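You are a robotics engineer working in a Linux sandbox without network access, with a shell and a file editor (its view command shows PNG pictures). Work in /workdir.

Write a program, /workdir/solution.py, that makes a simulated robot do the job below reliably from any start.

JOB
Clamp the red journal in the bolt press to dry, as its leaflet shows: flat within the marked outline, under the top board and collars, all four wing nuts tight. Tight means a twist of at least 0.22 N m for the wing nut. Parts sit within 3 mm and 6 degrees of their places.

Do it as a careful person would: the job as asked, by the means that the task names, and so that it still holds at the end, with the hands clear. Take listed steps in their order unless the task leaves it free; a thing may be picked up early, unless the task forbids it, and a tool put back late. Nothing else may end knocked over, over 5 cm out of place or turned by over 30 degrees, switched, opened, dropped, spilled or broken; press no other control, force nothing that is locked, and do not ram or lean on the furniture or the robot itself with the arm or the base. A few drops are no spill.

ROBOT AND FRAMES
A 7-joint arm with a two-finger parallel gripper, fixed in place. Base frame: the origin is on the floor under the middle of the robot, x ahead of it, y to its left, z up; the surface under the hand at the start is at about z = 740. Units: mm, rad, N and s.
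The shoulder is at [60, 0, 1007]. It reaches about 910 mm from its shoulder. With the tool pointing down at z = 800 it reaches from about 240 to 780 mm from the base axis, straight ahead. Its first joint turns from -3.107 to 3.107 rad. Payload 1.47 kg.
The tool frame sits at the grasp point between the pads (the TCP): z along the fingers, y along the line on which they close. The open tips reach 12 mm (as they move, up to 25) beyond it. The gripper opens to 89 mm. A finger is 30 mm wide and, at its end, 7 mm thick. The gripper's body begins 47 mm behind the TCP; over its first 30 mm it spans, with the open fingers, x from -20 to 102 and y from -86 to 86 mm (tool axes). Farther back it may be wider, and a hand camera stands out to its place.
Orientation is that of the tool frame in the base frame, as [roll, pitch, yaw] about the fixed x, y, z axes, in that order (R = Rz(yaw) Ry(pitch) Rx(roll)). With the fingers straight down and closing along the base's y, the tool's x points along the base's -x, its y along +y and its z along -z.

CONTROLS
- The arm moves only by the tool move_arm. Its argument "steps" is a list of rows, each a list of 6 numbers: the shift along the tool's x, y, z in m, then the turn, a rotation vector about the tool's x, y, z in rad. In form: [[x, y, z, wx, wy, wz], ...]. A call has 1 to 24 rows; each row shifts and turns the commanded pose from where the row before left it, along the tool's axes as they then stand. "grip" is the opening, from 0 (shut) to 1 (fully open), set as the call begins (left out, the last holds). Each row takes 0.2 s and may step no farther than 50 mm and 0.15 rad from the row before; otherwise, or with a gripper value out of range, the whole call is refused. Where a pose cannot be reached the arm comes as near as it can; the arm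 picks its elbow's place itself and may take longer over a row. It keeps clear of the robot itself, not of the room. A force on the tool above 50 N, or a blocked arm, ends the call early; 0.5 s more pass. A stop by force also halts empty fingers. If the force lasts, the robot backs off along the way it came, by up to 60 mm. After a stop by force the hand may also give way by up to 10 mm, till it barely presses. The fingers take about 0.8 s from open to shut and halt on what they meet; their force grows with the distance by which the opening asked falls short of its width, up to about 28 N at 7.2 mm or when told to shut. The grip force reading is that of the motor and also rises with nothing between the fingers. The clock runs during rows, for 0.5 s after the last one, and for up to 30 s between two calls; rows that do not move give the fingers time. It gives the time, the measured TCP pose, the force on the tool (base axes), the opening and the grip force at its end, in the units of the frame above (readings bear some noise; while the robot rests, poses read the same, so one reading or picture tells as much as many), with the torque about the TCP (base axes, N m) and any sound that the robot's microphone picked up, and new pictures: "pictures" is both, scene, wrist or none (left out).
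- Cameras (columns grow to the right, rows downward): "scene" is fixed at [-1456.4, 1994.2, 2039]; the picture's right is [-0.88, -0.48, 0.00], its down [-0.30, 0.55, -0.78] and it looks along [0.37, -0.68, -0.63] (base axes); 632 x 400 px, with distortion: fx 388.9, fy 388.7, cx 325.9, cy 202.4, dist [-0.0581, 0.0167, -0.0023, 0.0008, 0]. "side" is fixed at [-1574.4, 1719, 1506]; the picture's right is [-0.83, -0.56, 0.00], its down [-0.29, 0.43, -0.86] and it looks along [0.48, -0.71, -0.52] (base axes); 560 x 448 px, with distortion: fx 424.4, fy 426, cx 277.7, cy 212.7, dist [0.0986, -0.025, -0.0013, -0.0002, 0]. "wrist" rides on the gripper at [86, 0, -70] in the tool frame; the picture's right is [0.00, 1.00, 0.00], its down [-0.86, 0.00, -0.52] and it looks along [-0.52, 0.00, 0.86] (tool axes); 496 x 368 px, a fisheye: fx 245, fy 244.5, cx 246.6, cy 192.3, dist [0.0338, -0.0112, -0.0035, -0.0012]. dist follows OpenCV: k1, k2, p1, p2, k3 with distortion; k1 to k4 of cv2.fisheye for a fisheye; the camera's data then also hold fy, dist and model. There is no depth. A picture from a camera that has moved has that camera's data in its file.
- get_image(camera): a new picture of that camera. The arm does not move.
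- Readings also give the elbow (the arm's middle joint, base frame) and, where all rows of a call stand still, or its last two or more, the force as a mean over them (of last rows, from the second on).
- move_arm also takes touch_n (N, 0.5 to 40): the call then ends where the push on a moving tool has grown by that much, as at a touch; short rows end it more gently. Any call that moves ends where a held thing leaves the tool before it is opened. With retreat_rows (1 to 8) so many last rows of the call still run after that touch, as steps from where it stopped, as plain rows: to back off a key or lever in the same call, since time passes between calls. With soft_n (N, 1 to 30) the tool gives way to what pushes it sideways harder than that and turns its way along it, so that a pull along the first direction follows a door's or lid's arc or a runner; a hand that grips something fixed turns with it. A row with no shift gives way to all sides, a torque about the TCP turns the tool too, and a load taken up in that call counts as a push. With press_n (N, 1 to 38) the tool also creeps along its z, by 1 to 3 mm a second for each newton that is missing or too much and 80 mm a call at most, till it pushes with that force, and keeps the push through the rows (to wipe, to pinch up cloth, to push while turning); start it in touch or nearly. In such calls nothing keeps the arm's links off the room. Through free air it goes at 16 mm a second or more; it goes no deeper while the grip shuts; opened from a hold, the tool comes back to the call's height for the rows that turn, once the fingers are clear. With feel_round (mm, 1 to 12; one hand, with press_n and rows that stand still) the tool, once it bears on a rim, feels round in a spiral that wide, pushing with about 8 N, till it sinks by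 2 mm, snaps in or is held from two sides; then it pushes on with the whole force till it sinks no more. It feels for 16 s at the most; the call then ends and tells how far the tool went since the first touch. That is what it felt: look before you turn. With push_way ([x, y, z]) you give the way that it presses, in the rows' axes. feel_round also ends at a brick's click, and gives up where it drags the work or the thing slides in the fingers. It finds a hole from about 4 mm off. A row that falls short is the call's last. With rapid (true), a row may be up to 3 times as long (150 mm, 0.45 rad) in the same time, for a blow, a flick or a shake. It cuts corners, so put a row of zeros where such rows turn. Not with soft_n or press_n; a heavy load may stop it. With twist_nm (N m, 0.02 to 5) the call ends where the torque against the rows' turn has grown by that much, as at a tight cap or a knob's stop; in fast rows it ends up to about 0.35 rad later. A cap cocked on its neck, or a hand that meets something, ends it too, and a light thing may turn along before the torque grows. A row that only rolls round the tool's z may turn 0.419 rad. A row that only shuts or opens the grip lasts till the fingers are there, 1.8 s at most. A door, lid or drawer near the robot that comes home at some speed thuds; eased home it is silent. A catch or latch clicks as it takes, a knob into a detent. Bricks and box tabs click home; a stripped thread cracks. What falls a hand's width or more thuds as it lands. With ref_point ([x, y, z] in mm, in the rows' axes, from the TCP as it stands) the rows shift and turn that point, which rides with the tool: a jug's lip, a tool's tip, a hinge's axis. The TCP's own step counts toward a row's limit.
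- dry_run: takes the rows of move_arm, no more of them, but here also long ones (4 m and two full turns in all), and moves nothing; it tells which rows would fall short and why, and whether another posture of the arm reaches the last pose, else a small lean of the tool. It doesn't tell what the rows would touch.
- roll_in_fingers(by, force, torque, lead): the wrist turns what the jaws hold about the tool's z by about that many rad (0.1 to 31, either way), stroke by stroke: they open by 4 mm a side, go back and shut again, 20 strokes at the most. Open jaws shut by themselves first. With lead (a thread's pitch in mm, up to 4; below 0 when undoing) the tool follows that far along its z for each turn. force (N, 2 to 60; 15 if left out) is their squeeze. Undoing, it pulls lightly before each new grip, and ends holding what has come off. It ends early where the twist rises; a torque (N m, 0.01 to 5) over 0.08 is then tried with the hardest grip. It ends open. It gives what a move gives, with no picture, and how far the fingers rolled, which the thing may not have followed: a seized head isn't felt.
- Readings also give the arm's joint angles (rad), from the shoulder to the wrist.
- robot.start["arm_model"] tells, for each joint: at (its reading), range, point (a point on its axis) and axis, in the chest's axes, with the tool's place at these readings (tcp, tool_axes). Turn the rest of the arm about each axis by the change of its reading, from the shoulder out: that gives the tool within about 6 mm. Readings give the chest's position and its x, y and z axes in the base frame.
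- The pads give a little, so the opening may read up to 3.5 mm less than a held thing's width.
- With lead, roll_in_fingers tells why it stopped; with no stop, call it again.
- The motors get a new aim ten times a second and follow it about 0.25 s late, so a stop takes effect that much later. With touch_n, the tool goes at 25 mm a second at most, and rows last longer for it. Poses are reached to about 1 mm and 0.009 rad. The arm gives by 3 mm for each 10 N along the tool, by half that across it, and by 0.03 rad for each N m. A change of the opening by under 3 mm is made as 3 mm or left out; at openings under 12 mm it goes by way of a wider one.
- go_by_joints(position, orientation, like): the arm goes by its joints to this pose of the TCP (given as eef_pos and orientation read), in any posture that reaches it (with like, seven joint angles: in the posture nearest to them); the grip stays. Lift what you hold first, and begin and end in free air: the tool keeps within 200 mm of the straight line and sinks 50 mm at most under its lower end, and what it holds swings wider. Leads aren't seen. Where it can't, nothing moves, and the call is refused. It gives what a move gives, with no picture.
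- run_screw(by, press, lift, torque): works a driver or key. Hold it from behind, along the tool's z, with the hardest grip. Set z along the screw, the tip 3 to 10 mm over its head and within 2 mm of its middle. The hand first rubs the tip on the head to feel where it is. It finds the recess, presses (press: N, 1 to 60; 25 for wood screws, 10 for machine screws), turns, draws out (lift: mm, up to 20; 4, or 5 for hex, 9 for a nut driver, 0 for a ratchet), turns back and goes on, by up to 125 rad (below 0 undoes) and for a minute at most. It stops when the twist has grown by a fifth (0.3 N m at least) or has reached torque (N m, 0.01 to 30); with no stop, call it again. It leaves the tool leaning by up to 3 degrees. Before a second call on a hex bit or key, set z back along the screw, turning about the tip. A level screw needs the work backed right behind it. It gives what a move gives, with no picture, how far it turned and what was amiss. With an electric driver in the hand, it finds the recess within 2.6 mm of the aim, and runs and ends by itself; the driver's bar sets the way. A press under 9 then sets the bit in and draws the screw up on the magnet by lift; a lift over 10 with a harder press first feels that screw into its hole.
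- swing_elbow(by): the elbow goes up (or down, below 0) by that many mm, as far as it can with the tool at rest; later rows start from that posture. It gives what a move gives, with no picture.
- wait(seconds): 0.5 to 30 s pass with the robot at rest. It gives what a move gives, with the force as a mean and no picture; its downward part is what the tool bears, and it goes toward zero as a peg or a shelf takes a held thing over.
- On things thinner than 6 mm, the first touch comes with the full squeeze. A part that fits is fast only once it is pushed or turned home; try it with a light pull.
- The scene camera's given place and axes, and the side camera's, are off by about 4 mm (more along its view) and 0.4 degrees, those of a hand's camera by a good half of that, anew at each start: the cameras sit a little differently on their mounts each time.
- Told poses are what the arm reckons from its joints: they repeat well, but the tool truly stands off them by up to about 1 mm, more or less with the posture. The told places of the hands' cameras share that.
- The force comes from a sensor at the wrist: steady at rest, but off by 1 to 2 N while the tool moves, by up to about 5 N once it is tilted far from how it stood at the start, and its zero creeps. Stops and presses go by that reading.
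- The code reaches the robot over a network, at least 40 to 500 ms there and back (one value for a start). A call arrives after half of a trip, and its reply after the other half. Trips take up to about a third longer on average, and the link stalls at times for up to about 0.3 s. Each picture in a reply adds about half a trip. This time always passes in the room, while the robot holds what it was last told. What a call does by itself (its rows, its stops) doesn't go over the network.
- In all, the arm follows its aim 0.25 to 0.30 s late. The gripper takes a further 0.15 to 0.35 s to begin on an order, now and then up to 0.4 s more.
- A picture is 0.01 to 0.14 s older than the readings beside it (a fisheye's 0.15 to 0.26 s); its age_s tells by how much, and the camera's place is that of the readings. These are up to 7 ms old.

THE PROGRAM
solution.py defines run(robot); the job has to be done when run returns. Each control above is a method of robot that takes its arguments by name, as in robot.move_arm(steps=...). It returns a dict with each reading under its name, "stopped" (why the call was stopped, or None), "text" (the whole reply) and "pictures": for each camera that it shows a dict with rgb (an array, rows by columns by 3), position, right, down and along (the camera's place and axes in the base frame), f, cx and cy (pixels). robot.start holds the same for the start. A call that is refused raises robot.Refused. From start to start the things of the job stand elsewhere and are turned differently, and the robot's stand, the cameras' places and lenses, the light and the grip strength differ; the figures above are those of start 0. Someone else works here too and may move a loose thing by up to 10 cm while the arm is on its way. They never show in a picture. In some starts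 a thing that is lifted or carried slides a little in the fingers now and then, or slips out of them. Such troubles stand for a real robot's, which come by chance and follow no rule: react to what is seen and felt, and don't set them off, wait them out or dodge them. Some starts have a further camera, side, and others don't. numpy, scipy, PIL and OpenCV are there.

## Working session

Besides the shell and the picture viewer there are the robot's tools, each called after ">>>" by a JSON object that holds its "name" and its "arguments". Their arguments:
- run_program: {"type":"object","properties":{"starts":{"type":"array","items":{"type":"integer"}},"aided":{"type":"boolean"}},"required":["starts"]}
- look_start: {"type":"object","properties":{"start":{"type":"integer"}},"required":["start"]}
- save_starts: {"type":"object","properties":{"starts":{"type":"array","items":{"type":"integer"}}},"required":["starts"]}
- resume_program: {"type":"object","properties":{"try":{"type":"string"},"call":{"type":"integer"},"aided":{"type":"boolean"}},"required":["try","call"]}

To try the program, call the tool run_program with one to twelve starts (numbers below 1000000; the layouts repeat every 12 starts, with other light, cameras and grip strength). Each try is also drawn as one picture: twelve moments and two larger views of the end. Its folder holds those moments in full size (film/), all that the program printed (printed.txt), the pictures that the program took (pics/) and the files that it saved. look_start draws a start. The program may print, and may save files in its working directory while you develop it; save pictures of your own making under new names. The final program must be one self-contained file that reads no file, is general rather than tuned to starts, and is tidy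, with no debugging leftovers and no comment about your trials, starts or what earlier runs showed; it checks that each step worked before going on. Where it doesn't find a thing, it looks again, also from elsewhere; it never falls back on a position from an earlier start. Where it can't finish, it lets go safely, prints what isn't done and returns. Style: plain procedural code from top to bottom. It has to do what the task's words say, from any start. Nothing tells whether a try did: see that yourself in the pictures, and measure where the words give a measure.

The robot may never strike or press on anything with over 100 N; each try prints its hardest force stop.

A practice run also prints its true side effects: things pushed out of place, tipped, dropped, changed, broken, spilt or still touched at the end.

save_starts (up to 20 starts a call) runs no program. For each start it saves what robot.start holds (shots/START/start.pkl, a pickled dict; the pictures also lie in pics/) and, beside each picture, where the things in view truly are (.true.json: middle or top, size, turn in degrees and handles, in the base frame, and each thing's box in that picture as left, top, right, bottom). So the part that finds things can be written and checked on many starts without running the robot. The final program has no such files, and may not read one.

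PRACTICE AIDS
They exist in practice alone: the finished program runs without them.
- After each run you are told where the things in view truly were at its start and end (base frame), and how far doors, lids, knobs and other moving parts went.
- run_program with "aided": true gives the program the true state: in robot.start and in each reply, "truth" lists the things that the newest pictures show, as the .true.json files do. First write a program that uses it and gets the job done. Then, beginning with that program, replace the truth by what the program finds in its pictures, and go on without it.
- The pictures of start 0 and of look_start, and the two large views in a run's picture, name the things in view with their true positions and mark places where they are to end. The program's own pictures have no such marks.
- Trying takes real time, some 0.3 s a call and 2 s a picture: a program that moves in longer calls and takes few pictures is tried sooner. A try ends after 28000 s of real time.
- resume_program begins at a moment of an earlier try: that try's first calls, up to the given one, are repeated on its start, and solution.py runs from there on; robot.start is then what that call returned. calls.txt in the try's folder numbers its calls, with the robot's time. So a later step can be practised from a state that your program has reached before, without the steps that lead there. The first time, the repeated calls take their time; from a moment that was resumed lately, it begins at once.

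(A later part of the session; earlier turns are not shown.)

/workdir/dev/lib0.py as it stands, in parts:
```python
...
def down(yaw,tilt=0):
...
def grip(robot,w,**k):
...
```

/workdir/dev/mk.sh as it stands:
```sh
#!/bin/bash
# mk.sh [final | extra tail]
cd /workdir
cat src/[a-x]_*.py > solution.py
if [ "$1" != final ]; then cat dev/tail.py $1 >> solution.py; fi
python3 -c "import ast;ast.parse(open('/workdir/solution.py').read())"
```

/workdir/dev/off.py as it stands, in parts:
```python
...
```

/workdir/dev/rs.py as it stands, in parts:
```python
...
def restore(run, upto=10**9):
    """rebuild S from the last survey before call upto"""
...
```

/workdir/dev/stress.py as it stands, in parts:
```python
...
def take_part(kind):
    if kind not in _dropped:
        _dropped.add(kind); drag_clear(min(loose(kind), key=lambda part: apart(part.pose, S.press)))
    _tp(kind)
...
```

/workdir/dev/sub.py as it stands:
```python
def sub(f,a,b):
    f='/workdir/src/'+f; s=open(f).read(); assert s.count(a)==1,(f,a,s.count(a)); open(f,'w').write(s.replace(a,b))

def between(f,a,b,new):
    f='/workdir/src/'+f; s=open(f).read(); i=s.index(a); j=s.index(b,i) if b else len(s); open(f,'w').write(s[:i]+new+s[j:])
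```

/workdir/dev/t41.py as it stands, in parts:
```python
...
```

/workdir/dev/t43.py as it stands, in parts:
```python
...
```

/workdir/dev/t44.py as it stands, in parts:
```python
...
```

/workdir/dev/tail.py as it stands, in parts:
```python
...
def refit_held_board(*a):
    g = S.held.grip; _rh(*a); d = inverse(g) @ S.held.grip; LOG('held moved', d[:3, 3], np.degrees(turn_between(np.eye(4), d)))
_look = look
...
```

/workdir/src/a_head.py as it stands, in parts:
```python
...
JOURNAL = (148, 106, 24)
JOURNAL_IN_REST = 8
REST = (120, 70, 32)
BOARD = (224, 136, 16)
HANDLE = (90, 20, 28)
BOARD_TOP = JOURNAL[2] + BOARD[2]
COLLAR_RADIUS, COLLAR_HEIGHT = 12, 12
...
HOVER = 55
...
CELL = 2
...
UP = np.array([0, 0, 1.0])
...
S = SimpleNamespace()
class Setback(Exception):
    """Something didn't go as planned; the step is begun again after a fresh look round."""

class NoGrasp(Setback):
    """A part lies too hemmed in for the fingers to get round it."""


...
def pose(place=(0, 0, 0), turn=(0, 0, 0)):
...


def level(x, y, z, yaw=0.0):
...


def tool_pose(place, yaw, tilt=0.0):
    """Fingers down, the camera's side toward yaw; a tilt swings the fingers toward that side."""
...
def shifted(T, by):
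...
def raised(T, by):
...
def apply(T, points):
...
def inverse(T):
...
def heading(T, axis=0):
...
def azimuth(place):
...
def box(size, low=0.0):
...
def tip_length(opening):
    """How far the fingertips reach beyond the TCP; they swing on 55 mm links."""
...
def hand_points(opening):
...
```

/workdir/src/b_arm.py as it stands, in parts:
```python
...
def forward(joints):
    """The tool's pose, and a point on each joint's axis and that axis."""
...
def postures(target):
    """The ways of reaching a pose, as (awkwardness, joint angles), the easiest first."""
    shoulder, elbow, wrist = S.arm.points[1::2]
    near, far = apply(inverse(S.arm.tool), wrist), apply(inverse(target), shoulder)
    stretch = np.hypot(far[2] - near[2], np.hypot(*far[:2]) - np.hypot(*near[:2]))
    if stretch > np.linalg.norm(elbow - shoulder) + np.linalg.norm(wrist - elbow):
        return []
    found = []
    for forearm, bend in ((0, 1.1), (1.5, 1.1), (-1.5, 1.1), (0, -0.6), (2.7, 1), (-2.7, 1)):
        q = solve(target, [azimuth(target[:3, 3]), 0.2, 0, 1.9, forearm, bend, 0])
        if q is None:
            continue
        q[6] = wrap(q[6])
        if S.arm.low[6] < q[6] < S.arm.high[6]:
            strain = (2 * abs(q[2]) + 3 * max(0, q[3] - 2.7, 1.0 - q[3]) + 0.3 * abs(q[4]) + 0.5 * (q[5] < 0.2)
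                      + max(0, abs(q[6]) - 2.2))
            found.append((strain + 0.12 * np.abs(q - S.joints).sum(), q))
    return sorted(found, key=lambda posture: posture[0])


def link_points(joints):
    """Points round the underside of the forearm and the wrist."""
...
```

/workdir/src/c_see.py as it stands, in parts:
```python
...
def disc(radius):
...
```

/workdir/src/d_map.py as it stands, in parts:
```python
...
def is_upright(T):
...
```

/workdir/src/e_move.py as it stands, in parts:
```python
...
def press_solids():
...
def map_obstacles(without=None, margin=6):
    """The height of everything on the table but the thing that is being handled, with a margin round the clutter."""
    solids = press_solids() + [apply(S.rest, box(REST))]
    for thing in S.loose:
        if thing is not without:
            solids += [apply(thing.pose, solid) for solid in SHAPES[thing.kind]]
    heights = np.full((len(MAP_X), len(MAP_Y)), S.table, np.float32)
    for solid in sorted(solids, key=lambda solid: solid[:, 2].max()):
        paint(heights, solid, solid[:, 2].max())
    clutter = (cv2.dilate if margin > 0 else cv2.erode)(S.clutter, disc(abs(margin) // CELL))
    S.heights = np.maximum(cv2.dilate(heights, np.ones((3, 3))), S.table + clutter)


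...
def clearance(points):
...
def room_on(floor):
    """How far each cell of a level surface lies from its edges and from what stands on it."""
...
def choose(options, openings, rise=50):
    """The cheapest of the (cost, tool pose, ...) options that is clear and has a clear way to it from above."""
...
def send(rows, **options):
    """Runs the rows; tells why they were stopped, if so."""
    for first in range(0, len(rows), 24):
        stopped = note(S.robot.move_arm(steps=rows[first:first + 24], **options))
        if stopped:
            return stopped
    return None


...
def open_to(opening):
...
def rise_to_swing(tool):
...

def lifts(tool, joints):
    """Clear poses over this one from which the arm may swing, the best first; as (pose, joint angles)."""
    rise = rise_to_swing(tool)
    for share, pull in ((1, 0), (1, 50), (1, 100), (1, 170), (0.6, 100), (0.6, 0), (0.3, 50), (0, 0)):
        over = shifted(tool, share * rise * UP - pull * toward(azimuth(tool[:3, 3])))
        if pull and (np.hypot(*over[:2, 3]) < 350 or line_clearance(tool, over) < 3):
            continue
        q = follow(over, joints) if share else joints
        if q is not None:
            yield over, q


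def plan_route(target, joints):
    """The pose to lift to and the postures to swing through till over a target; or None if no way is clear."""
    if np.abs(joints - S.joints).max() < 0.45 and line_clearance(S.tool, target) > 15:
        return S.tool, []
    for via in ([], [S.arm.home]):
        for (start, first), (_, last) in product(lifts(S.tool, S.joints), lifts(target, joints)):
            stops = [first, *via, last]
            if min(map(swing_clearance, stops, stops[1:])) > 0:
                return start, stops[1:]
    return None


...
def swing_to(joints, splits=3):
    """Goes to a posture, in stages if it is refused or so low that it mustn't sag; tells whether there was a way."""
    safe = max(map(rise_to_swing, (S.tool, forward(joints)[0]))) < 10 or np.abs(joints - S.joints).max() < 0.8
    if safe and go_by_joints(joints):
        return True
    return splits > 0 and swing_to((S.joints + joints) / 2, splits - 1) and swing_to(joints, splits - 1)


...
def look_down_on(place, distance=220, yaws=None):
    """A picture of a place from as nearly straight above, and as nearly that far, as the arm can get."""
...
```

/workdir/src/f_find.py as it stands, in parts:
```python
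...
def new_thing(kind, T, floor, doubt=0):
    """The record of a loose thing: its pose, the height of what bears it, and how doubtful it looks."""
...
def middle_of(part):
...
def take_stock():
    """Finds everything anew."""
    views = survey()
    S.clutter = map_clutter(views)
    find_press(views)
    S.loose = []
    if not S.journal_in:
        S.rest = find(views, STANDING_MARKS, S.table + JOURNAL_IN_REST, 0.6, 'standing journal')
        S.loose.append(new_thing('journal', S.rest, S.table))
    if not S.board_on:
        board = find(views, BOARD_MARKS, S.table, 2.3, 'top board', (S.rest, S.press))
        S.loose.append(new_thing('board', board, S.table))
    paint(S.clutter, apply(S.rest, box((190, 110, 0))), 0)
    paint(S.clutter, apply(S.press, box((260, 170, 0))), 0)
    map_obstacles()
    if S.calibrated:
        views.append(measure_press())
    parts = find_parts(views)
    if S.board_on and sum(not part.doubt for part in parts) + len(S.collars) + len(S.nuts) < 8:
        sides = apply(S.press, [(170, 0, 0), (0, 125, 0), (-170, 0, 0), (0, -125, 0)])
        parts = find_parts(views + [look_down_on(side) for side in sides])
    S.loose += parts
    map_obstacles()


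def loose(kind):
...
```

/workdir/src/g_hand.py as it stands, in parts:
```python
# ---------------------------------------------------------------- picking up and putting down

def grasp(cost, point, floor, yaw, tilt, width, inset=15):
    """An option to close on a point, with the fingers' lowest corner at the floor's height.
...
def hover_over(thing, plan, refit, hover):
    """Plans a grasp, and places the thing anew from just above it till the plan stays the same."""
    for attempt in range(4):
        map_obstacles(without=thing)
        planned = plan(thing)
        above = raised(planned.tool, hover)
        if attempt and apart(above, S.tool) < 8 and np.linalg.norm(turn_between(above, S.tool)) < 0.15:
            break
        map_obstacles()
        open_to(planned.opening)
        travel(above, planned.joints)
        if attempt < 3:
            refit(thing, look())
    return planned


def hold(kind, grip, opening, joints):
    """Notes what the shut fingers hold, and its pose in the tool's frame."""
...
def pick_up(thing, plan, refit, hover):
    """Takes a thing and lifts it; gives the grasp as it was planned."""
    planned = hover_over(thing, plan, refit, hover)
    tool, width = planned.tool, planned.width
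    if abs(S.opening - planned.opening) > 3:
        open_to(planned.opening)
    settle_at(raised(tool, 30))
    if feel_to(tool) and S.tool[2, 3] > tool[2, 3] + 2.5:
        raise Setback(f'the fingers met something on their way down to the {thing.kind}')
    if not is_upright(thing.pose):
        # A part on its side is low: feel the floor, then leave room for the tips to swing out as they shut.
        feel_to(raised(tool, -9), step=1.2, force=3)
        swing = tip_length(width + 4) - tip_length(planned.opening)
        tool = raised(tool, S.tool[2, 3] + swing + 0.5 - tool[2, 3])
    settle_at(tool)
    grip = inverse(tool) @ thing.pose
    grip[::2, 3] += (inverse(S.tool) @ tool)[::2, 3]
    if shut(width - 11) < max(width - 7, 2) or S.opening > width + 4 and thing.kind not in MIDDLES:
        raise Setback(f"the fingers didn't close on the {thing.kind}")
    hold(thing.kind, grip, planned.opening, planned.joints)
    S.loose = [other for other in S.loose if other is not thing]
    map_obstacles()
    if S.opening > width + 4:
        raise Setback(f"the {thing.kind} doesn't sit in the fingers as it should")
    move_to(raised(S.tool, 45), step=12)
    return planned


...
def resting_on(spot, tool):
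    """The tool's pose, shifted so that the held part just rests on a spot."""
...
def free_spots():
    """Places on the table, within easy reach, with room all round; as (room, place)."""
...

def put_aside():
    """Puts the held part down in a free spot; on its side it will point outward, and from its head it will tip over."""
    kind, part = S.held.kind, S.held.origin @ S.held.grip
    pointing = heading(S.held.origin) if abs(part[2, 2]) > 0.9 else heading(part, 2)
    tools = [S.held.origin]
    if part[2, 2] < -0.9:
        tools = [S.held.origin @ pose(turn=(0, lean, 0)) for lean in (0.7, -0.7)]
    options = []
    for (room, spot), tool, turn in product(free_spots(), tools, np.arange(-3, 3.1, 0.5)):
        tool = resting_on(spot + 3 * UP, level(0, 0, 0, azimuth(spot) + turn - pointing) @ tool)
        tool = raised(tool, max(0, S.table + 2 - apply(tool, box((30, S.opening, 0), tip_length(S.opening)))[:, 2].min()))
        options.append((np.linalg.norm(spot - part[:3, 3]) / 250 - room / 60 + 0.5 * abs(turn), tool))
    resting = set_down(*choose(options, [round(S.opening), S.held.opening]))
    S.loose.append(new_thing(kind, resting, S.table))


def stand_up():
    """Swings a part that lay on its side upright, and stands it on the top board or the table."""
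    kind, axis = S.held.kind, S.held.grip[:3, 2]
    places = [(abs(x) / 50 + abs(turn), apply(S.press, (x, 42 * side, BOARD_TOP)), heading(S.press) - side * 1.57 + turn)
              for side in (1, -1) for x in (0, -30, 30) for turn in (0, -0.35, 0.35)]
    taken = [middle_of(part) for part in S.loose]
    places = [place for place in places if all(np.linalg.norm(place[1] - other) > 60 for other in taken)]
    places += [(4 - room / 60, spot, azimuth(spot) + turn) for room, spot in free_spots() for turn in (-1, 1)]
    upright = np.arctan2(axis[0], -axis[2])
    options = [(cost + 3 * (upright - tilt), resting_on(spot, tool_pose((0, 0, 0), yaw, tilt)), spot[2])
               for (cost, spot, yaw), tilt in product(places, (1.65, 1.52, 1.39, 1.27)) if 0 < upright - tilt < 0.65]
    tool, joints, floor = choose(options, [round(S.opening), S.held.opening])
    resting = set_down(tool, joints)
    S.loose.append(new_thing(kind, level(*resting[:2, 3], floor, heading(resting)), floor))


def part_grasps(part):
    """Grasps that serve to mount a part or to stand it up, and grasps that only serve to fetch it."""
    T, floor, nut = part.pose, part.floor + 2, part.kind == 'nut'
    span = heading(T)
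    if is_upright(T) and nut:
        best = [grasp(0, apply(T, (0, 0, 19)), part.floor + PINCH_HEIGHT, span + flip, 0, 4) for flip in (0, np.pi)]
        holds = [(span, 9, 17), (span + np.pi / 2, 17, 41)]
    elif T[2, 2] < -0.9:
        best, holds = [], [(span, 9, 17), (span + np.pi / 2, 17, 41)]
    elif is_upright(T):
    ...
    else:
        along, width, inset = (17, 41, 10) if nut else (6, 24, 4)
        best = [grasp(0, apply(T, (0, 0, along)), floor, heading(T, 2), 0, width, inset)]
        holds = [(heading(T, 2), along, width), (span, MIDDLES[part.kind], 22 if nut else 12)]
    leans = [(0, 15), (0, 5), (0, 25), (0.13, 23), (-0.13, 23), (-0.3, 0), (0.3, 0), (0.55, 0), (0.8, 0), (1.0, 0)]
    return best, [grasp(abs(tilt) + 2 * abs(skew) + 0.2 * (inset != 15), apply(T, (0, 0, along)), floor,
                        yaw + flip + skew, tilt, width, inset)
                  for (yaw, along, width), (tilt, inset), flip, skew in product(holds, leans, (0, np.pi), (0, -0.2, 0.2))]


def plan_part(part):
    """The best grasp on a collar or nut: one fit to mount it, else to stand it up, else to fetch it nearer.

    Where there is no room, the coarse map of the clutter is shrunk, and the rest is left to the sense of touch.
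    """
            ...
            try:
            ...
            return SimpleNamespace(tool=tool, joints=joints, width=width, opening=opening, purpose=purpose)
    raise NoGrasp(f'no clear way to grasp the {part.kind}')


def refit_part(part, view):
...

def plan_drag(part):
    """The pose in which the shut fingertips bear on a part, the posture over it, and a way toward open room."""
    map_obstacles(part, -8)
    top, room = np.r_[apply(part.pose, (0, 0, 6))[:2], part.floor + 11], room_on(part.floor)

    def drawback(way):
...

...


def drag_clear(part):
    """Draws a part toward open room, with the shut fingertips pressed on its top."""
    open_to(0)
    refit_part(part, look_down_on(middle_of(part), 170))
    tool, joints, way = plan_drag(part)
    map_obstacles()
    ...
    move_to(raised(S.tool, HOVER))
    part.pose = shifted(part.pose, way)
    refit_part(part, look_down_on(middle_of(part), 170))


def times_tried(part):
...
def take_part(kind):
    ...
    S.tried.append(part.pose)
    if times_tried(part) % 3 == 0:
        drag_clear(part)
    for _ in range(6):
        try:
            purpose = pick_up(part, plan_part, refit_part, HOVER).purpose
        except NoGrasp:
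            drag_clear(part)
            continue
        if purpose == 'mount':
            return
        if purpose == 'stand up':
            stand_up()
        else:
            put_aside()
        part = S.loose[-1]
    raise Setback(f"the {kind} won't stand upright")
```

```bash
cd /workdir && cat > /tmp/e.py <<'EOF'
exec(open('/workdir/dev/sub.py').read())
sub('b_arm.py','''        if S.arm.low[6] < q[6] < S.arm.high[6]:
''','''        if S.arm.low[6] < q[6] < S.arm.high[6] and abs(q[2]) < 0.6 and abs(q[4]) < 2.2:
''')
sub('b_arm.py','''((0, 1.1), (1.5, 1.1), (-1.5, 1.1), (0, -0.6), (2.7, 1), (-2.7, 1))''','''((0, 1.1), (1.5, 1.1), (-1.5, 1.1), (0, -0.6))''')
sub('e_move.py','''    return splits > 0 and swing_to((S.joints + joints) / 2, splits - 1) and swing_to(joints, splits - 1)
''','''    halfway = (S.joints + joints) / 2
    return (splits > 0 and swing_to(halfway, splits - 1) and np.abs(S.joints - halfway).max() < 0.5
            and swing_to(joints, splits - 1))
''')
sub('e_move.py','''def lifts(tool, joints):
    """Clear poses over this one from which the arm may swing, the best first; as (pose, joint angles)."""
    rise = rise_to_swing(tool)
    for share, pull in ((1, 0), (1, 50), (1, 100), (1, 170), (0.6, 100), (0.6, 0), (0.3, 50), (0, 0)):
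''','''def lifts(tool, joints, last_resorts=()):
    """Clear poses over this one from which the arm may swing, the best first; as (pose, joint angles)."""
    rise = rise_to_swing(tool)
    for share, pull in ((1, 0), (1, 50), (1, 100), (1, 170), (0.6, 100), (0.6, 0), *last_resorts):
''')
sub('e_move.py','product(lifts(S.tool, S.joints), lifts(target, joints))','product(lifts(S.tool, S.joints, [(0.3, 50), (0, 0)]), lifts(target, joints))')
sub('a_head.py','REST = (120, 70, 32)\n','REST, REST_WALLS = (120, 70, 8), (120, 50, 32)\n')
sub('a_head.py','JOURNAL_IN_REST = 8\n','')
sub('f_find.py','JOURNAL_IN_REST','REST[2]')
sub('e_move.py','''press_solids() + [apply(S.rest, box(REST))]''','''press_solids() + [apply(S.rest, box(REST, -REST[2])), apply(S.rest, box(REST_WALLS))]''')
sub('e_move.py','''    """The height of everything on the table but the thing that is being handled, with a margin round the clutter."""''','''    """The height of everything on the table but the thing that is being handled, with a margin round it all."""''')
sub('e_move.py','''    clutter = (cv2.dilate if margin > 0 else cv2.erode)(S.clutter, disc(abs(margin) // CELL))
    S.heights = np.maximum(cv2.dilate(heights, np.ones((3, 3))), S.table + clutter)
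''','''    if margin >= 0:
        heights, clutter = cv2.dilate(heights, np.ones((3, 3))), cv2.dilate(S.clutter, disc(margin // CELL))
    else:
        clutter = cv2.erode(S.clutter, disc(-margin // CELL))
    S.heights = np.maximum(heights, S.table + clutter)
''')
sub('g_hand.py','''        best = [grasp(0, apply(T, (0, 0, along)), floor, heading(T, 2), 0, width, inset)]
''','''        # A nut that rests on its wings has further to swing up than the hand can tilt, so the hand leans back first.
        tilts = (-0.3, 0) if T[2, 2] < -0.3 else (0,)
        best = [grasp(2 * rank, apply(T, (0, 0, along)), floor, heading(T, 2), tilt, width, inset)
                for rank, tilt in enumerate(tilts)]
''')
sub('g_hand.py','''    leans = [(0, 15), (0, 5), (0, 25), (0.13, 23), (-0.13, 23), (-0.3, 0), (0.3, 0), (0.55, 0), (0.8, 0), (1.0, 0)]
    return best, [grasp(abs(tilt) + 2 * abs(skew) + 0.2 * (inset != 15), apply(T, (0, 0, along)), floor,
''','''    leans = [(0, inset) for inset in (5, 10, 15, 20, 25)] + [(0.13, 23), (-0.13, 23)]
    leans += [(tilt, 0) for tilt in (-0.3, 0.3, 0.55, 0.8, 1.0)]
    return best, [grasp(abs(tilt) + 2 * abs(skew) + abs(inset - 15) / 50, apply(T, (0, 0, along)), floor,
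''')
sub('g_hand.py','Where there is no room, the coarse map of the clutter is shrunk, and','Where there is no room, the margins of the map are shrunk, and')
EOF
python /tmp/e.py; grep -n "REST" src/*.py; python dev/t41.py; python dev/t44.py 2>&1 | grep -E "joints|purpose|^[0-9]" | cut -c1-150
cat > dev/t45.py <<'EOF'
exec(open('/workdir/dev/rs.py').read())
# stand-up planning for every lying nut
class Done(Exception): pass
def set_down(tool,joints): print('      stand at',tool[:3,3],'tilt %.2f'%np.arccos(-tool[2,2]),'y%.0f'%np.degrees(np.arctan2(tool[1,2],tool[0,2])),joints); raise Done
for run,upto in (('024_start141',334),('024_start143',470),('024_start143',920),('024_start132',347),('024_start140',350),('024_start138',350),('024_start133',450)):
    restore(run,upto); print(run,upto,list(S.nuts))
    for p in list(S.loose):
        S.tool=forward(S.arm.home)[0]; S.joints=S.arm.home.copy(); S.held=None; S.opening=0; t=time.process_time()
        try:
            r=plan_part(p); print('  ',p.kind,p.pose[:3,3],'z%.2f'%p.pose[2,2],r.purpose,r.opening,'tilt %.2f'%np.arccos(-r.tool[2,2]),r.joints)
            if r.purpose=='stand up':
                S.tool=r.tool; S.opening=r.width; hold(p.kind,inverse(r.tool)@p.pose,r.opening,r.joints); S.tool=raised(r.tool,55); S.joints=r.joints
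                L=S.loose; S.loose=[o for o in L if o is not p]; map_obstacles()
                try: stand_up()
                except Done: pass
                finally: S.loose=L
        except Setback as e: print('     ',p.kind,p.pose[:3,3],e)
        if time.process_time()-t>3: print('cpu',time.process_time()-t)
EOF
python dev/t45.py
```

```text
src/a_head.py:21:REST, REST_WALLS = (120, 70, 8), (120, 50, 32)
src/a_head.py:149:RESTING = dict(collar=[(1.57, 0)], nut=[(0, 0), (1.57, 0), (1.57, 0.3), (1.57, -0.3), (2.12, 0), (3.14, 0)])
src/d_map.py:48:    paint(elsewhere, apply(S.rest, box(REST)), 1)
src/d_map.py:63:    for tip, roll in RESTING[kind]:
src/e_move.py:21:    solids = press_solids() + [apply(S.rest, box(REST, -REST[2])), apply(S.rest, box(REST_WALLS))]
src/f_find.py:126:        S.rest = find(views, STANDING_MARKS, S.table + REST[2], 0.6, 'standing journal')
020_start126 1071 restore 1.7 press [570.01  29.28 772.64] 88.76039026905973
   nut [664.32  77.8  747.04] inpress [ 49.46 -83.3  -25.59] z0.00 doubt 0.00 drag [674.93  77.27 772.38] y-0 z-0.99 way [ 46.19 -19.13   0.  ] q[ 0.12  0.78 -0.    1.29  0.02  1.22  0.11] cpu 0.2
020_start129 1139 restore 1.9 press [544.73 -87.19 773.44] 11.002747249493748
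   nut [644.28  39.41 747.87] inpress [118.41  95.9  -25.56] z0.00 doubt 0.00 drag [651.09  41.27 775.4 ] y45 z-1.00 way [ 46.19 -19.13   0.  ] q[ 0.06  0.56  0.01  1.68 -0.01  0.9  -0.71] cpu 0.3
020_start128 827 restore 1.8 press [465.01   6.76 773.34] 55.657936438302336
   nut [371.55  11.06 739.34] inpress [-49.17  79.6  -24.  ] z1.00 doubt 0.00 fetch w41 o57 tiltz -0.99 q[ 0.09 -0.35  0.01  2.9  -0.18  0.51 -2.23] cpu 0.1
   nut [443.47 -15.03 841.34] inpress [-30.14   5.5   78.  ] z1.00 doubt 0.00 mount w4 o22 tiltz -1.00 q[-0.03 -0.25 -0.01  2.4  -0.    1.   -1.06] cpu 0.0
020_start131 992 restore 2.0 press [ 540.52 -171.68  773.64] -90.18528187559403
   nut [ 619.62 -253.53  748.04] inpress [ 88.    87.04 -25.59] z0.00 doubt 0.00 drag [ 640.23 -261.68  773.38] y-15 z-0.99 way [46.19 19.13  0.  ] q[-0.42  0.85  0.01  1.16 -0.03  1.28 -0.14] cpu 0.3
       [  0.  ,   0.  ,   0.  ,   1.  ]]), joints=array([ 0.32, -0.02,  0.01,  2.85,  0.72, -0.28, -0.4 ]), width=41, opening=57, purpose='fetch')
0 False (array([[   0.1 ,    0.99,    0.03,  547.  ],
0 True (array([[   0.1 ,    0.99,    0.03,  547.  ],
49 False (array([[   0.1 ,    0.99,    0.03,  547.  ],
49 True (array([[   0.1 ,    0.99,    0.03,  547.  ],
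024_start141 334 []
   nut [796.57 131.36 748.84] z0.00 fetch 49 tilt 0.55 [ 0.19  0.87 -0.02  1.38 -0.27  0.36  0.44]
   nut [440.2   72.61 748.84] z0.00 stand up 57 tilt 0.00 [ 0.23 -0.05  0.01  2.57  0.    0.62 -2.08]
      stand at [ 555.85 -142.78  840.84] tilt 1.39 y100 [-0.67  1.08  0.01  1.04  0.89  2.13 -2.39]
   nut [522.88 243.71 748.84] z0.00 stand up 57 tilt 0.00 [ 0.47  0.31 -0.01  2.09  0.01  0.74  2.57]
      stand at [535.81 -27.44 837.75] tilt 1.52 y-80 [ 0.47  0.59  0.01  2.02 -1.28  1.68  2.63]
   nut [507.16 152.98 748.84] z0.00 stand up 57 tilt 0.00 [ 0.35  0.18  0.01  2.28 -0.    0.68 -2.38]
      stand at [ 555.85 -142.78  840.84] tilt 1.39 y100 [-0.67  1.08  0.01  1.04  0.89  2.13 -2.39]
      collar [532.93   9.57 752.44] no clear way to grasp the collar
024_start143 470 []
   nut [ 551.21 -253.8   826.61] z-0.52 stand up 57 tilt 0.00 [-0.44  0.31 -0.01  1.85  0.    0.97 -2.07]
      nut [ 551.21 -253.8   826.61] no clear way to reach it
   nut [736.45 173.84 747.27] z0.00 stand up 57 tilt 0.00 [ 0.24  0.9  -0.01  1.12  0.01  1.12  2.51]
      stand at [ 486.4  -175.46  841.68] tilt 1.27 y20 [-0.96  0.59 -0.01  2.41 -1.36 -1.24  0.15]
   nut [707.75  75.7  747.24] z0.00 stand up 49 tilt 0.00 [ 0.14  0.75  0.01  1.38 -0.01  1.01 -1.88]
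      stand at [ 484.57 -176.13  839.24] tilt 1.39 y20 [-0.85  0.16 -0.    2.59  1.85  1.26 -2.75]
   nut [628.06  90.94 747.27] z0.00 stand up 57 tilt 0.00 [ 0.13  0.57  0.01  1.68 -0.01  0.88  0.63]
      stand at [ 486.4  -175.46  841.68] tilt 1.27 y20 [-0.96  0.59 -0.01  2.41 -1.36 -1.24  0.15]
024_start143 920 [0, 1]
   nut [ 353.62 -256.71  752.61] z-0.52 stand up 57 tilt 0.30 [-0.72  0.21 -0.    2.2   0.    1.04  0.  ]
      nut [ 353.62 -256.71  752.61] no clear way to reach it
   nut [ 472.78 -414.97  752.61] z-0.52 stand up 57 tilt 0.30 [-0.79  0.84 -0.    1.19  0.    1.41  0.  ]
      nut [ 472.78 -414.97  752.61] no clear way to reach it
024_start132 347 []
   nut [590.24 188.14 747.84] z0.00 stand up 57 tilt 0.00 [ 0.29  0.5   0.01  1.8  -0.01  0.84  1.2 ]
      stand at [540.77 -26.5  836.75] tilt 1.52 y-79 [ 0.47  0.59  0.01  2.02 -1.31  1.67  2.63]
   nut [481.07  42.49 747.87] z0.00 fetch 57 tilt 0.55 [ 0.32 -0.02  0.01  2.85  0.72 -0.28 -0.4 ]
   nut [700.53 217.75 753.21] z-0.52 fetch 57 tilt 0.00 [ 0.35  0.85 -0.01  1.2   0.01  1.08  1.14]
   nut [543.14 176.76 747.87] z0.00 fetch 57 tilt 0.00 [ 0.34  0.3   0.01  2.12 -0.    0.73 -0.12]
024_start140 350 []
   collar [472.78 -40.69 813.04] z1.00 mount 40 tilt 0.00 [-0.1  -0.09 -0.    2.36 -0.    0.87  0.79]
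   nut [715.3   58.03 747.44] z0.00 stand up 49 tilt 0.00 [ 0.11  0.78  0.01  1.33 -0.01  1.03 -1.75]
      stand at [525.78  -6.02 836.35] tilt 1.52 y125 [-0.39  1.13  0.01  1.04  0.81  2.3  -2.49]
   nut [344.64 290.63 747.44] z0.00 stand up 57 tilt 0.00 [ 0.8  -0.02  0.01  2.54  0.    0.62 -2.94]
      stand at [525.78  -6.02 836.35] tilt 1.52 y125 [-0.39  1.13  0.01  1.04  0.81  2.3  -2.49]
   nut [402.45 280.78 747.47] z0.00 stand up 57 tilt 0.00 [ 0.63  0.15  0.01  2.32 -0.    0.67  1.42]
      stand at [420.38  43.69 839.43] tilt 1.39 y-54 [ 0.8   0.14  0.01  2.61 -1.33  1.48  2.76]
   nut [412.58 207.24 747.47] z0.00 stand up 57 tilt 0.00 [ 0.48  0.09  0.01  2.41 -0.    0.65  0.89]
      stand at [420.38  43.69 839.43] tilt 1.39 y-54 [ 0.8   0.14  0.01  2.61 -1.33  1.48  2.76]
024_start138 350 []
   collar [271.21 -94.31 740.24] z1.00 fetch 40 tilt 0.30 [-0.42 -0.34  0.    2.8   0.    0.98 -0.  ]
cpu 8.718032097000002
   nut [388.47 233.02 748.67] z0.00 stand up 57 tilt 0.00 [ 0.59  0.07 -0.01  2.43  0.    0.65  0.84]
      stand at [516.31  35.02 840.63] tilt 1.39 y-22 [ 0.53  0.64 -0.01  2.64  0.89 -1.47  0.11]
   nut [741.98 -93.58 748.67] z0.00 stand up 57 tilt 0.00 [-0.16  0.92 -0.01  1.09  0.01  1.13  1.75]
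      stand at [516.31  35.02 840.63] tilt 1.39 y-22 [ 0.53  0.64 -0.01  2.64  0.89 -1.47  0.11]
   nut [736.07  83.01 748.64] z0.00 stand up 57 tilt 0.00 [ 0.15  0.87  0.01  1.18 -0.01  1.09 -1.94]
      stand at [516.28  35.03 840.64] tilt 1.39 y-22 [ 0.53  0.64 -0.01  2.64  0.89 -1.47  0.11]
   nut [566.08 353.59 748.67] z0.00 stand up 57 tilt 0.00 [ 0.57  0.63  0.01  1.58 -0.01  0.93  1.82]
      stand at [516.31  35.02 840.63] tilt 1.39 y-22 [ 0.53  0.64 -0.01  2.64  0.89 -1.47  0.11]
024_start133 450 []
   nut [778.64   5.12 747.67] z0.00 stand up 57 tilt 0.00 [ 0.04  1.3   0.    0.4  -0.    1.44 -1.36]
      stand at [541.73 -23.17 842.08] tilt 1.27 y-19 [ 0.24  0.5   0.01  2.7   0.57 -1.32  0.03]
   nut [391.99  67.93 747.64] z0.00 stand up 57 tilt 0.00 [ 0.22 -0.24  0.01  2.77  0.    0.61 -2.79]
      stand at [541.7  -23.16 842.09] tilt 1.27 y-19 [ 0.24  0.5   0.01  2.7   0.57 -1.32  0.03]
   nut [396.58 146.63 747.64] z0.00 stand up 57 tilt 0.00 [ 0.43 -0.01  0.01  2.53  0.    0.62 -0.43]
      stand at [541.7  -23.16 842.09] tilt 1.27 y-19 [ 0.24  0.5   0.01  2.7   0.57 -1.32  0.03]
   nut [486.24  72.48 753.01] z-0.52 fetch 57 tilt 0.80 [ 0.29  0.23 -0.    2.86  0.23 -0.75 -0.01]
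   collar [482.43  -8.19 751.24] z0.00 fetch 40 tilt 0.00 [-0.02  0.07  0.    2.42 -0.    0.65 -0.1 ]
```

```bash
cd /workdir && cat > dev/t46.py <<'EOF'
exec(open('/workdir/dev/rs.py').read())
restore('024_start143',920)
p=S.loose[0]; S.tool=forward(S.arm.home)[0]; S.joints=S.arm.home.copy(); S.held=None; S.opening=0
r=plan_part(p); S.tool=r.tool; S.opening=r.width; hold(p.kind,inverse(r.tool)@p.pose,r.opening,r.joints); S.tool=raised(r.tool,55); S.joints=r.joints
S.loose=S.loose[1:]; map_obstacles(); ax=S.held.grip[:3,2]; print('upright',np.arctan2(ax[0],-ax[2]),S.held.grip[:3,3])
sp=free_spots(); print(len(sp))
for tilt in (1.39,1.27,1.2,1.15):
  for turn in (0,0.5,1,1.5):
    out=[]
    for room,spot in sp[::3]:
        t=resting_on(spot,tool_pose((0,0,0),azimuth(spot)+turn,tilt))
        c=min(clearance(apply(t,hand_points(w))) for w in (41,57)); P=postures(t)
        out.append((round(c),[round(clearance(link_points(q))) for _,q in P]))
    print(tilt,turn,t[2,3].round(1),out[:9])
EOF
python dev/t46.py | cut -c1-260
```

```text
upright 1.82 [-3.79  0.   17.97]
99
1.39 0 749.3 [(-89, [-151, -151]), (-89, []), (-89, []), (-89, []), (-89, []), (-76, []), (-81, []), (-85, []), (-81, [])]
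1.39 0.5 749.3 [(-89, [-151]), (-89, [-150]), (-89, [-139]), (-14, [-72]), (-14, [-76]), (-86, [-151]), (-86, [-146]), (-14, [-126]), (-14, [-74])]
1.39 1 749.3 [(-89, [-94, -94, -131, -131]), (-89, [-149, -149, -94, -94]), (-89, [-151, -151]), (-14, [-75, -75, -19, -19]), (-14, [-19, -19, -66, -66]), (-85, [-94, -94, -144, -144]), (-85, [-151, -151]), (-14, [-75, -75]), (-14, [-75, -75, -19, -19])]
1.39 1.5 749.3 [(-89, [-94, -94, -94]), (-89, [-94, -94, -94]), (-89, [-94, -94, -146]), (-14, [-19, -19]), (-14, [-19, -19, -19]), (-86, [-94, -94, -94]), (-86, [-94, -94]), (-14, [-19, -19, -72]), (-14, [-19, -19, -19])]
1.27 0 752.2 [(-76, [-117, -117]), (-76, []), (-76, []), (-76, []), (-76, [-117, -117]), (-56, [-117, -117]), (-66, []), (-70, []), (-64, [])]
1.27 0.5 752.2 [(-76, [-117]), (-76, [-116]), (-76, [-109]), (-8, [-40, -39]), (-8, [-42]), (-72, [-117]), (-72, [-114, -114]), (-8, [-96]), (-8, [-41])]
1.27 1 752.2 [(-76, [-73, -73, -99]), (-76, [-73, -115, -115, -73]), (-76, [-117, -117]), (-8, [-41, -41, 2, 2]), (-8, [2, 2, -32, -32]), (-70, [-73, -73, -110, -110]), (-70, [-117, -117, -73, -73]), (-8, [-42, -42]), (-8, [-41, -41, 2, 2])]
1.27 1.5 752.2 [(-76, [-73, -73, -73]), (-76, [-73, -73, -73]), (-76, [-73, -73, -113]), (-8, [2, 2, 2]), (-8, [2, 2, 2]), (-72, [-73, -73, -73]), (-72, [-73, -73, -106]), (-8, [2, 2, -39]), (-8, [2, 2, 2])]
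1.2 0 753.8 [(-69, [-97, -97]), (-69, []), (-69, []), (-69, []), (-69, [-97, -97]), (-44, [-97, -97]), (-56, []), (-61, []), (-54, [])]
1.2 0.5 753.8 [(-69, [-97]), (-69, [-97]), (-69, [-91]), (-8, [-21, -20]), (-8, [-22]), (-64, [-97]), (-64, [-95, -95]), (-8, [-78]), (-8, [-21])]
1.2 1 753.8 [(-69, [-62, -62, -79]), (-69, [-62, -62, -95, -95]), (-69, [-97, -97]), (-8, [-21, -21, 13, 13]), (-8, [13, 13, -12, -12]), (-61, [-62, -62, -90, -90]), (-61, [-97, -97, -62, -62]), (-8, [-22, -22]), (-8, [-21, -21, 13, 13])]
1.2 1.5 753.8 [(-69, [-62, -62, -62]), (-69, [-62, -62, -62]), (-69, [-62, -62, -93]), (-8, [13, 13, 13, -40]), (-8, [13, 13, 13]), (-64, [-62, -62, -62]), (-64, [-62, -62, -62, -88]), (-8, [13, 13, -19]), (-8, [13, 13, 13])]
1.15 0 754.9 [(-65, [-83, -83]), (-65, [-83, -83]), (-65, []), (-66, []), (-65, [-83, -83]), (-35, [-83, -83]), (-49, []), (-55, []), (-47, [-83, -83])]
1.15 0.5 754.9 [(-65, [-83, -83]), (-65, [-83, -83]), (-65, [-78]), (-8, [-7, -6]), (-8, [-8, -8]), (-58, [-83]), (-58, [-81, -81]), (-8, [-65]), (-8, [-8, -7])]
1.15 1 754.9 [(-63, [-54, -54, -64]), (-63, [-54, -54, -80, -80]), (-63, [-83, -83, -54, -54]), (-8, [-7, -7, 21, 21]), (-8, [21, 21, 3]), (-55, [-54, -54, -75, -75]), (-55, [-83, -83, -54, -54]), (-8, [-8, -8]), (-8, [21, 21, -6, -6])]
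1.15 1.5 754.9 [(-63, [-54, -54, -54]), (-63, [-54, -54, -54]), (-65, [-54, -54, -79]), (-8, [21, 21, 21, 3]), (-8, [21, 21, 21]), (-58, [-54, -54, -54]), (-58, [-54, -54, -54, -74]), (-8, [21, 21, -5]), (-8, [21, 21, 21, -56])]
```

```bash
cd /workdir && cat > /tmp/e.py <<'EOF'
exec(open('/workdir/dev/sub.py').read())
sub('g_hand.py','''        # A nut that rests on its wings has further to swing up than the hand can tilt, so the hand leans back first.
        tilts = (-0.3, 0) if T[2, 2] < -0.3 else (0,)
        best = [grasp(2 * rank, apply(T, (0, 0, along)), floor, heading(T, 2), tilt, width, inset)
                for rank, tilt in enumerate(tilts)]
''','''        best = [grasp(0, apply(T, (0, 0, along)), floor, heading(T, 2), 0, width, inset)]
''')
between('g_hand.py','def put_aside():','def part_grasps','''def put_aside():
    """Puts the held part down in a free spot, pointing outward, and tipped toward its side if it lay head down."""
    kind, part = S.held.kind, S.held.origin @ S.held.grip
    pointing = heading(S.held.origin) if abs(part[2, 2]) > 0.9 else heading(part, 2)
    tools = [S.held.origin @ pose(turn=(0, lean, 0)) for lean in (0.68, -0.68) if part[2, 2] < -0.3]
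    tools = [(0, tool) for tool in tools if (tool @ S.held.grip)[2, 2] > part[2, 2]] + [(3, S.held.origin)]
    tips, options = box((30, S.opening, 0), tip_length(S.opening)), []
    for (room, spot), (cost, tool), turn in product(free_spots(), tools, np.arange(-3, 3.1, 0.5)):
        tool = resting_on(spot + 3 * UP, level(0, 0, 0, azimuth(spot) + turn - pointing) @ tool)
        tool = raised(tool, max(0, S.table + 2 - apply(tool, tips)[:, 2].min()))
        options.append((cost + np.linalg.norm(spot - part[:3, 3]) / 250 - room / 60 + 0.5 * abs(turn), tool))
    resting = set_down(*choose(options, [round(S.opening), S.held.opening]))
    S.loose.append(new_thing(kind, resting, S.table))


def stand_up():
    """Swings a part that lay on its side upright, and stands it on the top board or the table; else puts it aside."""
    kind, axis = S.held.kind, S.held.grip[:3, 2]
    places = [(abs(x) / 50 + abs(turn), apply(S.press, (x, 42 * side, BOARD_TOP)),
               heading(S.press) - side * np.pi / 2 + turn)
              for side, x, turn in product((1, -1), (0, -30, 30), (0, -0.35, 0.35))]
    taken = [middle_of(part) for part in S.loose]
    places = [place for place in places if all(np.linalg.norm(place[1] - other) > 60 for other in taken)]
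    places += [(4 - room / 60, spot, azimuth(spot) + turn) for room, spot in free_spots() for turn in (-1.2, 1.2)]
    upright = np.arctan2(axis[0], -axis[2])
    tilts = [tilt for tilt in (1.65, 1.52, 1.39, 1.27, 1.15) if 0 < upright - tilt < 0.65]
    options = [(cost + 3 * (upright - tilt), resting_on(spot, tool_pose((0, 0, 0), yaw, tilt)), spot[2])
               for (cost, spot, yaw), tilt in product(places, tilts)]
    try:
        tool, joints, floor = choose(options, [round(S.opening), S.held.opening])
    except Setback:
        return put_aside()
    resting = set_down(tool, joints)
    S.loose.append(new_thing(kind, level(*resting[:2, 3], floor, heading(resting)), floor))


''')
EOF
python /tmp/e.py; python dev/t45.py | head -24; echo; sed 's/for side, x, turn in product((1, -1)/for side, x, turn in product(()/' src/g_hand.py > /tmp/g.py; sed -i 's#^class Done#exec(open("/tmp/g.py").read()) if len(sys.argv)>1 else 0\nclass Done#' dev/t45.py; python dev/t45.py x | grep -E "stand at|cpu|no clear|^024"
```

```text
024_start141 334 []
   nut [796.57 131.36 748.84] z0.00 fetch 49 tilt 0.55 [ 0.19  0.87 -0.02  1.38 -0.27  0.36  0.44]
   nut [440.2   72.61 748.84] z0.00 stand up 57 tilt 0.00 [ 0.23 -0.05  0.01  2.57  0.    0.62 -2.08]
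      stand at [ 555.87 -142.77  840.84] tilt 1.39 y100 [-0.67  1.08  0.01  1.03  0.89  2.13 -2.39]
   nut [522.88 243.71 748.84] z0.00 stand up 57 tilt 0.00 [ 0.47  0.31 -0.01  2.09  0.01  0.74  2.57]
      stand at [535.82 -27.43 837.75] tilt 1.52 y-80 [ 0.47  0.59  0.01  2.02 -1.28  1.68  2.63]
   nut [507.16 152.98 748.84] z0.00 stand up 57 tilt 0.00 [ 0.35  0.18  0.01  2.28 -0.    0.68 -2.38]
      stand at [ 555.87 -142.77  840.84] tilt 1.39 y100 [-0.67  1.08  0.01  1.03  0.89  2.13 -2.39]
      collar [532.93   9.57 752.44] no clear way to grasp the collar
024_start143 470 []
   nut [ 551.21 -253.8   826.61] z-0.52 stand up 57 tilt 0.00 [-0.44  0.31 -0.01  1.85  0.    0.97 -2.07]
      stand at [ 478.06 -418.06  772.31] tilt 0.68 y-45 [-0.79  0.43 -0.    2.3  -0.   -0.28  0.  ]
   nut [736.45 173.84 747.27] z0.00 stand up 57 tilt 0.00 [ 0.24  0.9  -0.01  1.12  0.01  1.12  2.51]
      stand at [ 487.7  -170.79  843.72] tilt 1.15 y-0 [-0.78  0.35 -0.01  2.74 -0.8  -1.12  0.04]
   nut [707.75  75.7  747.24] z0.00 stand up 49 tilt 0.00 [ 0.14  0.75  0.01  1.38 -0.01  1.01 -1.88]
      stand at [ 484.57 -176.14  839.24] tilt 1.39 y20 [-0.85  0.16 -0.    2.59  1.85  1.26 -2.75]
   nut [628.06  90.94 747.27] z0.00 stand up 57 tilt 0.00 [ 0.13  0.57  0.01  1.68 -0.01  0.88  0.63]
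      stand at [ 487.7  -170.79  843.72] tilt 1.15 y-0 [-0.79  0.35  0.    2.74 -0.8  -1.12  0.03]
024_start143 920 [0, 1]
   nut [ 353.62 -256.71  752.61] z-0.52 stand up 57 tilt 0.00 [-0.72  0.05 -0.    2.45 -0.    0.64  0.  ]
      stand at [ 358.3  -377.85  772.31] tilt 0.68 y-52 [-0.9   0.21  0.    2.7  -0.   -0.45  0.  ]
   nut [ 472.78 -414.97  752.61] z-0.52 stand up 57 tilt 0.00 [-0.79  0.61 -0.    1.62  0.    0.91  0.  ]
      stand at [ 478.06 -418.06  772.31] tilt 0.68 y-45 [-0.79  0.43 -0.    2.3  -0.   -0.28  0.  ]
024_start132 347 []

024_start141 334 []
      stand at [368.76 529.45 769.29] tilt 1.27 y130 [ 0.67  0.83  0.    1.63  1.36  1.35 -2.44]
cpu 5.961690215999999
      stand at [ 524.31 -366.98  769.29] tilt 1.27 y-108 [-0.29  0.78 -0.01  1.72 -1.36  1.35  2.48]
cpu 6.010737453000001
      stand at [368.76 529.45 769.29] tilt 1.27 y130 [ 0.67  0.83  0.    1.63  1.36  1.35 -2.44]
cpu 5.615952910000001
      collar [532.93   9.57 752.44] no clear way to grasp the collar
024_start143 470 []
      stand at [ 478.06 -418.06  772.31] tilt 0.68 y-45 [-0.79  0.43 -0.    2.3  -0.   -0.28  0.  ]
      stand at [ 368.73 -529.47  767.68] tilt 1.27 y-130 [-0.67  0.83 -0.    1.63 -1.36  1.34  2.44]
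cpu 5.763867824000002
      stand at [368.75 529.45 767.69] tilt 1.27 y130 [ 0.67  0.83  0.    1.63  1.36  1.35 -2.44]
cpu 6.060082860000001
      stand at [ 368.73 -529.47  767.68] tilt 1.27 y-130 [-0.67  0.83 -0.    1.63 -1.36  1.34  2.44]
cpu 6.185512999000004
024_start143 920 [0, 1]
      stand at [ 358.3  -377.85  772.31] tilt 0.68 y-52 [-0.9   0.21  0.    2.7  -0.   -0.45  0.  ]
      stand at [ 478.06 -418.06  772.31] tilt 0.68 y-45 [-0.79  0.43 -0.    2.3  -0.   -0.28  0.  ]
024_start132 347 []
      stand at [ 524.31 -366.99  768.29] tilt 1.27 y-108 [-0.29  0.78 -0.01  1.72 -1.36  1.35  2.48]
cpu 6.253497940000003
024_start140 350 []
      stand at [368.76 529.45 767.89] tilt 1.27 y130 [ 0.67  0.83  0.    1.63  1.36  1.35 -2.44]
cpu 4.063458953000001
      stand at [368.76 529.45 767.89] tilt 1.27 y130 [ 0.67  0.83  0.    1.63  1.36  1.35 -2.44]
cpu 4.460537150999997
      stand at [508.06 386.67 767.88] tilt 1.27 y-29 [ 1.1   0.78 -0.01  1.72 -1.36  1.35  2.49]
cpu 4.639361258000008
      stand at [ 600.22 -206.32  767.88] tilt 1.27 y-91 [ 0.03  0.75 -0.    1.78 -1.36  1.35  2.51]
cpu 4.559000087000001
024_start138 350 []
cpu 9.21395742899999
      stand at [427.02 464.3  769.08] tilt 1.27 y-18 [ 1.28  0.78 -0.01  1.72 -1.36  1.35  2.48]
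cpu 8.376877705000012
      stand at [ 329.02 -489.72  769.08] tilt 1.27 y-131 [-0.66  0.71 -0.    1.85 -1.36  1.35  2.54]
cpu 6.874197121000009
      stand at [368.76 529.45 769.09] tilt 1.27 y130 [ 0.67  0.83  0.    1.63  1.36  1.35 -2.44]
cpu 6.480853097000008
      stand at [467.48 425.51 769.08] tilt 1.27 y-24 [ 1.19  0.77 -0.    1.73 -1.36  1.35  2.49]
cpu 6.793383423999998
024_start133 450 []
      stand at [524.3  367.02 768.08] tilt 1.27 y108 [ 0.29  0.78  0.01  1.72  1.36  1.35 -2.48]
cpu 7.393446119000018
      stand at [524.31 366.99 768.09] tilt 1.27 y108 [ 0.29  0.78  0.01  1.72  1.36  1.35 -2.48]
cpu 7.347962862000003
      stand at [407.77 488.71 768.09] tilt 1.27 y125 [ 0.57  0.8   0.    1.69  1.36  1.35 -2.47]
cpu 7.758959079999983
```

```bash
cd /workdir && cat > /tmp/e.py <<'EOF'
exec(open('/workdir/dev/sub.py').read())
between('a_head.py','class NoGrasp','# ------','')
sub('g_hand.py','''    """Plans a grasp, and places the thing anew from just above it till the plan stays the same."""
''','''    """Plans a grasp, and places the thing anew from just above it till the plan stays the same, or there is none."""
''')
sub('g_hand.py','''        planned = plan(thing)
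        above''','''        planned = plan(thing)
        if not planned:
            break
        above''')
sub('g_hand.py','''    """Takes a thing and lifts it; gives the grasp as it was planned."""
    planned = hover_over(thing, plan, refit, hover)
''','''    """Takes a thing and lifts it; gives the grasp as it was planned, or None if there is no room for one."""
    planned = hover_over(thing, plan, refit, hover)
    if not planned:
        return None
''')
sub('g_hand.py',"    raise NoGrasp(f'no clear way to grasp the {part.kind}')\n","    return None\n")
sub('g_hand.py','''def plan_drag(part):''','''def look_closely(part):
    map_obstacles()
    open_to(0)
    refit_part(part, look_down_on(middle_of(part), 170))


def plan_drag(part):''')
sub('g_hand.py','''    open_to(0)
    refit_part(part, look_down_on(middle_of(part), 170))
    tool, joints, way''','''    tool, joints, way''')
sub('g_hand.py','''    part.pose = shifted(part.pose, way)
    refit_part(part, look_down_on(middle_of(part), 170))
''','''    part.pose = shifted(part.pose, way)
    look_closely(part)
''')
between('g_hand.py','    if times_tried(part) % 3 == 0:','    raise Setback(f"the {kind} won','''    if times_tried(part) % 3 == 0:
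        look_closely(part)
        drag_clear(part)
    for _ in range(7):
        planned = pick_up(part, plan_part, refit_part, HOVER)
        if not planned:
            look_closely(part)
            if not plan_part(part):
                drag_clear(part)
        elif planned.purpose == 'mount':
            return
        else:
            part = stand_up() if planned.purpose == 'stand up' else put_aside()
''')
sub('g_hand.py','''    S.loose.append(new_thing(kind, resting, S.table))
''','''    S.loose.append(new_thing(kind, resting, S.table))
    return S.loose[-1]
''')
sub('g_hand.py','''heading(resting)), floor))
''','''heading(resting)), floor))
    return S.loose[-1]
''')
sub('g_hand.py','''    top, room = np.r_[apply(part.pose, (0, 0, 6))[:2], part.floor + 11], room_on(part.floor)
''','''    height = 2 * COLLAR_RADIUS if part.kind == 'collar' and not is_upright(part.pose) else 11
    top, room = np.r_[apply(part.pose, (0, 0, 6))[:2], part.floor + height], room_on(part.floor)
''')
EOF
python /tmp/e.py; sed -i 's/_dropped.add(kind); drag_clear(min(loose(kind), key=lambda part: apart(part.pose, S.press)))/_dropped.add(kind); p = min(loose(kind), key=lambda part: apart(part.pose, S.press)); look_closely(p); drag_clear(p)/' dev/stress.py
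sed -n '1,12p' dev/t43.py > /tmp/t.py; sed -i '/^map_obstacles(p)/,$d' /tmp/t.py; cat >> /tmp/t.py <<'EOF'
print(plan_part(p)); print(plan_drag(p))
EOF
python /tmp/t.py | tail -12; sed -n 40,50p src/a_head.py; grep -n "free_hand" -A9 src/x_run.py | head -14
```

```text
[[  0.98  -0.     0.19 537.68]
 [  0.19   0.    -0.98  11.87]
 [  0.     1.     0.   752.44]
 [  0.     0.     0.     1.  ]] [538.84   5.99 752.45]
namespace(tool=array([[ -0.19,   0.98,   0.  , 538.84],
       [  0.98,   0.19,   0.  ,   5.99],
       [  0.  ,   0.  ,  -1.  , 768.06],
       [  0.  ,   0.  ,   0.  ,   1.  ]]), joints=array([ 0.  ,  0.24,  0.01,  2.19, -0.  ,  0.71, -1.75]), width=24, opening=40, purpose='fetch')
(array([[  0.26,  -0.97,  -0.  , 538.84],
       [ -0.97,  -0.26,  -0.  ,   5.99],
       [  0.  ,   0.  ,  -1.  , 789.4 ],
       [  0.  ,   0.  ,   0.  ,   1.  ]]), array([ 0.  ,  0.2 ,  0.01,  2.18, -0.  ,  0.77,  1.32]), array([-50.,   0.,   0.]))
LEAFLET_HEIGHT, LEAFLET_SLOPE = 270, 1.5
UP = np.array([0, 0, 1.0])
STILL = [0.0] * 6

S = SimpleNamespace()


class Setback(Exception):
    """Something didn't go as planned; the step is begun again after a fresh look round."""


13:def free_hand():
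14-    """Puts down whatever is still in the fingers, or lets go of it if it is fast, and lifts the hand clear."""
15-    if S.held:
16-        S.held.width = 0
17-        if shut() > 2 and not feel_to(raised(S.tool, 30), force=6):
18-            return put_aside() if S.held.kind in MIDDLES else set_down(S.held.origin, S.held.joints)
19-    S.held = None
20-    if S.opening > 2 and S.reply['gripper_force'] > 10:
21-        open_to(min(S.opening + 16, 89))
22-    move_to(raised(S.tool, 45))
--
27:    free_hand()
28-    open_to(0)
29-    measure_press()
```

```bash
cd /workdir && grep -h "^work SETBACK" runs/01[6-9]_*/log.txt runs/02*/log.txt | sort | uniq -c | sort -rn; grep -h "held moved" runs/01[6-9]_*/log.txt runs/02*/log.txt | awk '{print}' | sed 's/held moved//' | python -c "
import sys,re,numpy as np
for l in sys.stdin:
    a=np.array(re.findall(r'-?[\d.]+',l),float)
    if np.abs(a[:3]).max()>3.5 or np.abs(a[3:]).max()>1: print(a)
"; dev/mk.sh
```

```text
     81 work SETBACK no clear way to reach it
     68 work SETBACK TEST drop
     39 work SETBACK no clear way to grasp the nut
     24 work SETBACK no collar is to be seen
     20 work SETBACK the fingers didn't close on the nut
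     19 work SETBACK no nut is to be seen
     15 work SETBACK the nut slipped out of the fingers
     15 work SETBACK no clear way to grasp the collar
     10 work SETBACK the nut isn't where it was
      9 work SETBACK the nut slipped in the fingers
      9 work SETBACK the fingers didn't close on the collar
      7 work SETBACK the top board isn't to be seen
      7 work SETBACK the collar isn't where it was
      5 work SETBACK the collar didn't go over its bolt
      5 work SETBACK no way there
      4 work SETBACK the fingers met something on their way down to the collar
      4 work SETBACK the collar slipped out of the fingers
      4 work SETBACK the collar slipped in the fingers
      4 work SETBACK the arm met something
      3 work SETBACK the press isn't where it was
      3 work SETBACK a collar is missing
      2 work SETBACK the nut didn't take the thread
      2 work SETBACK the fingers met something on their way down to the nut
      2 work SETBACK the fingers didn't come down on the collar
      2 work SETBACK the fingers didn't close on the board
      2 work SETBACK the bolt isn't as it was
      2 work SETBACK the arm finds no way there
      2 work SETBACK no clear way there
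      1 work SETBACK the fingers didn't come down on the nut
      1 work SETBACK the collar doesn't stay in one place
      1 work SETBACK the board has shifted too far in the fingers
[ 3.54  0.87  0.78 -0.03  0.06  0.35]
```

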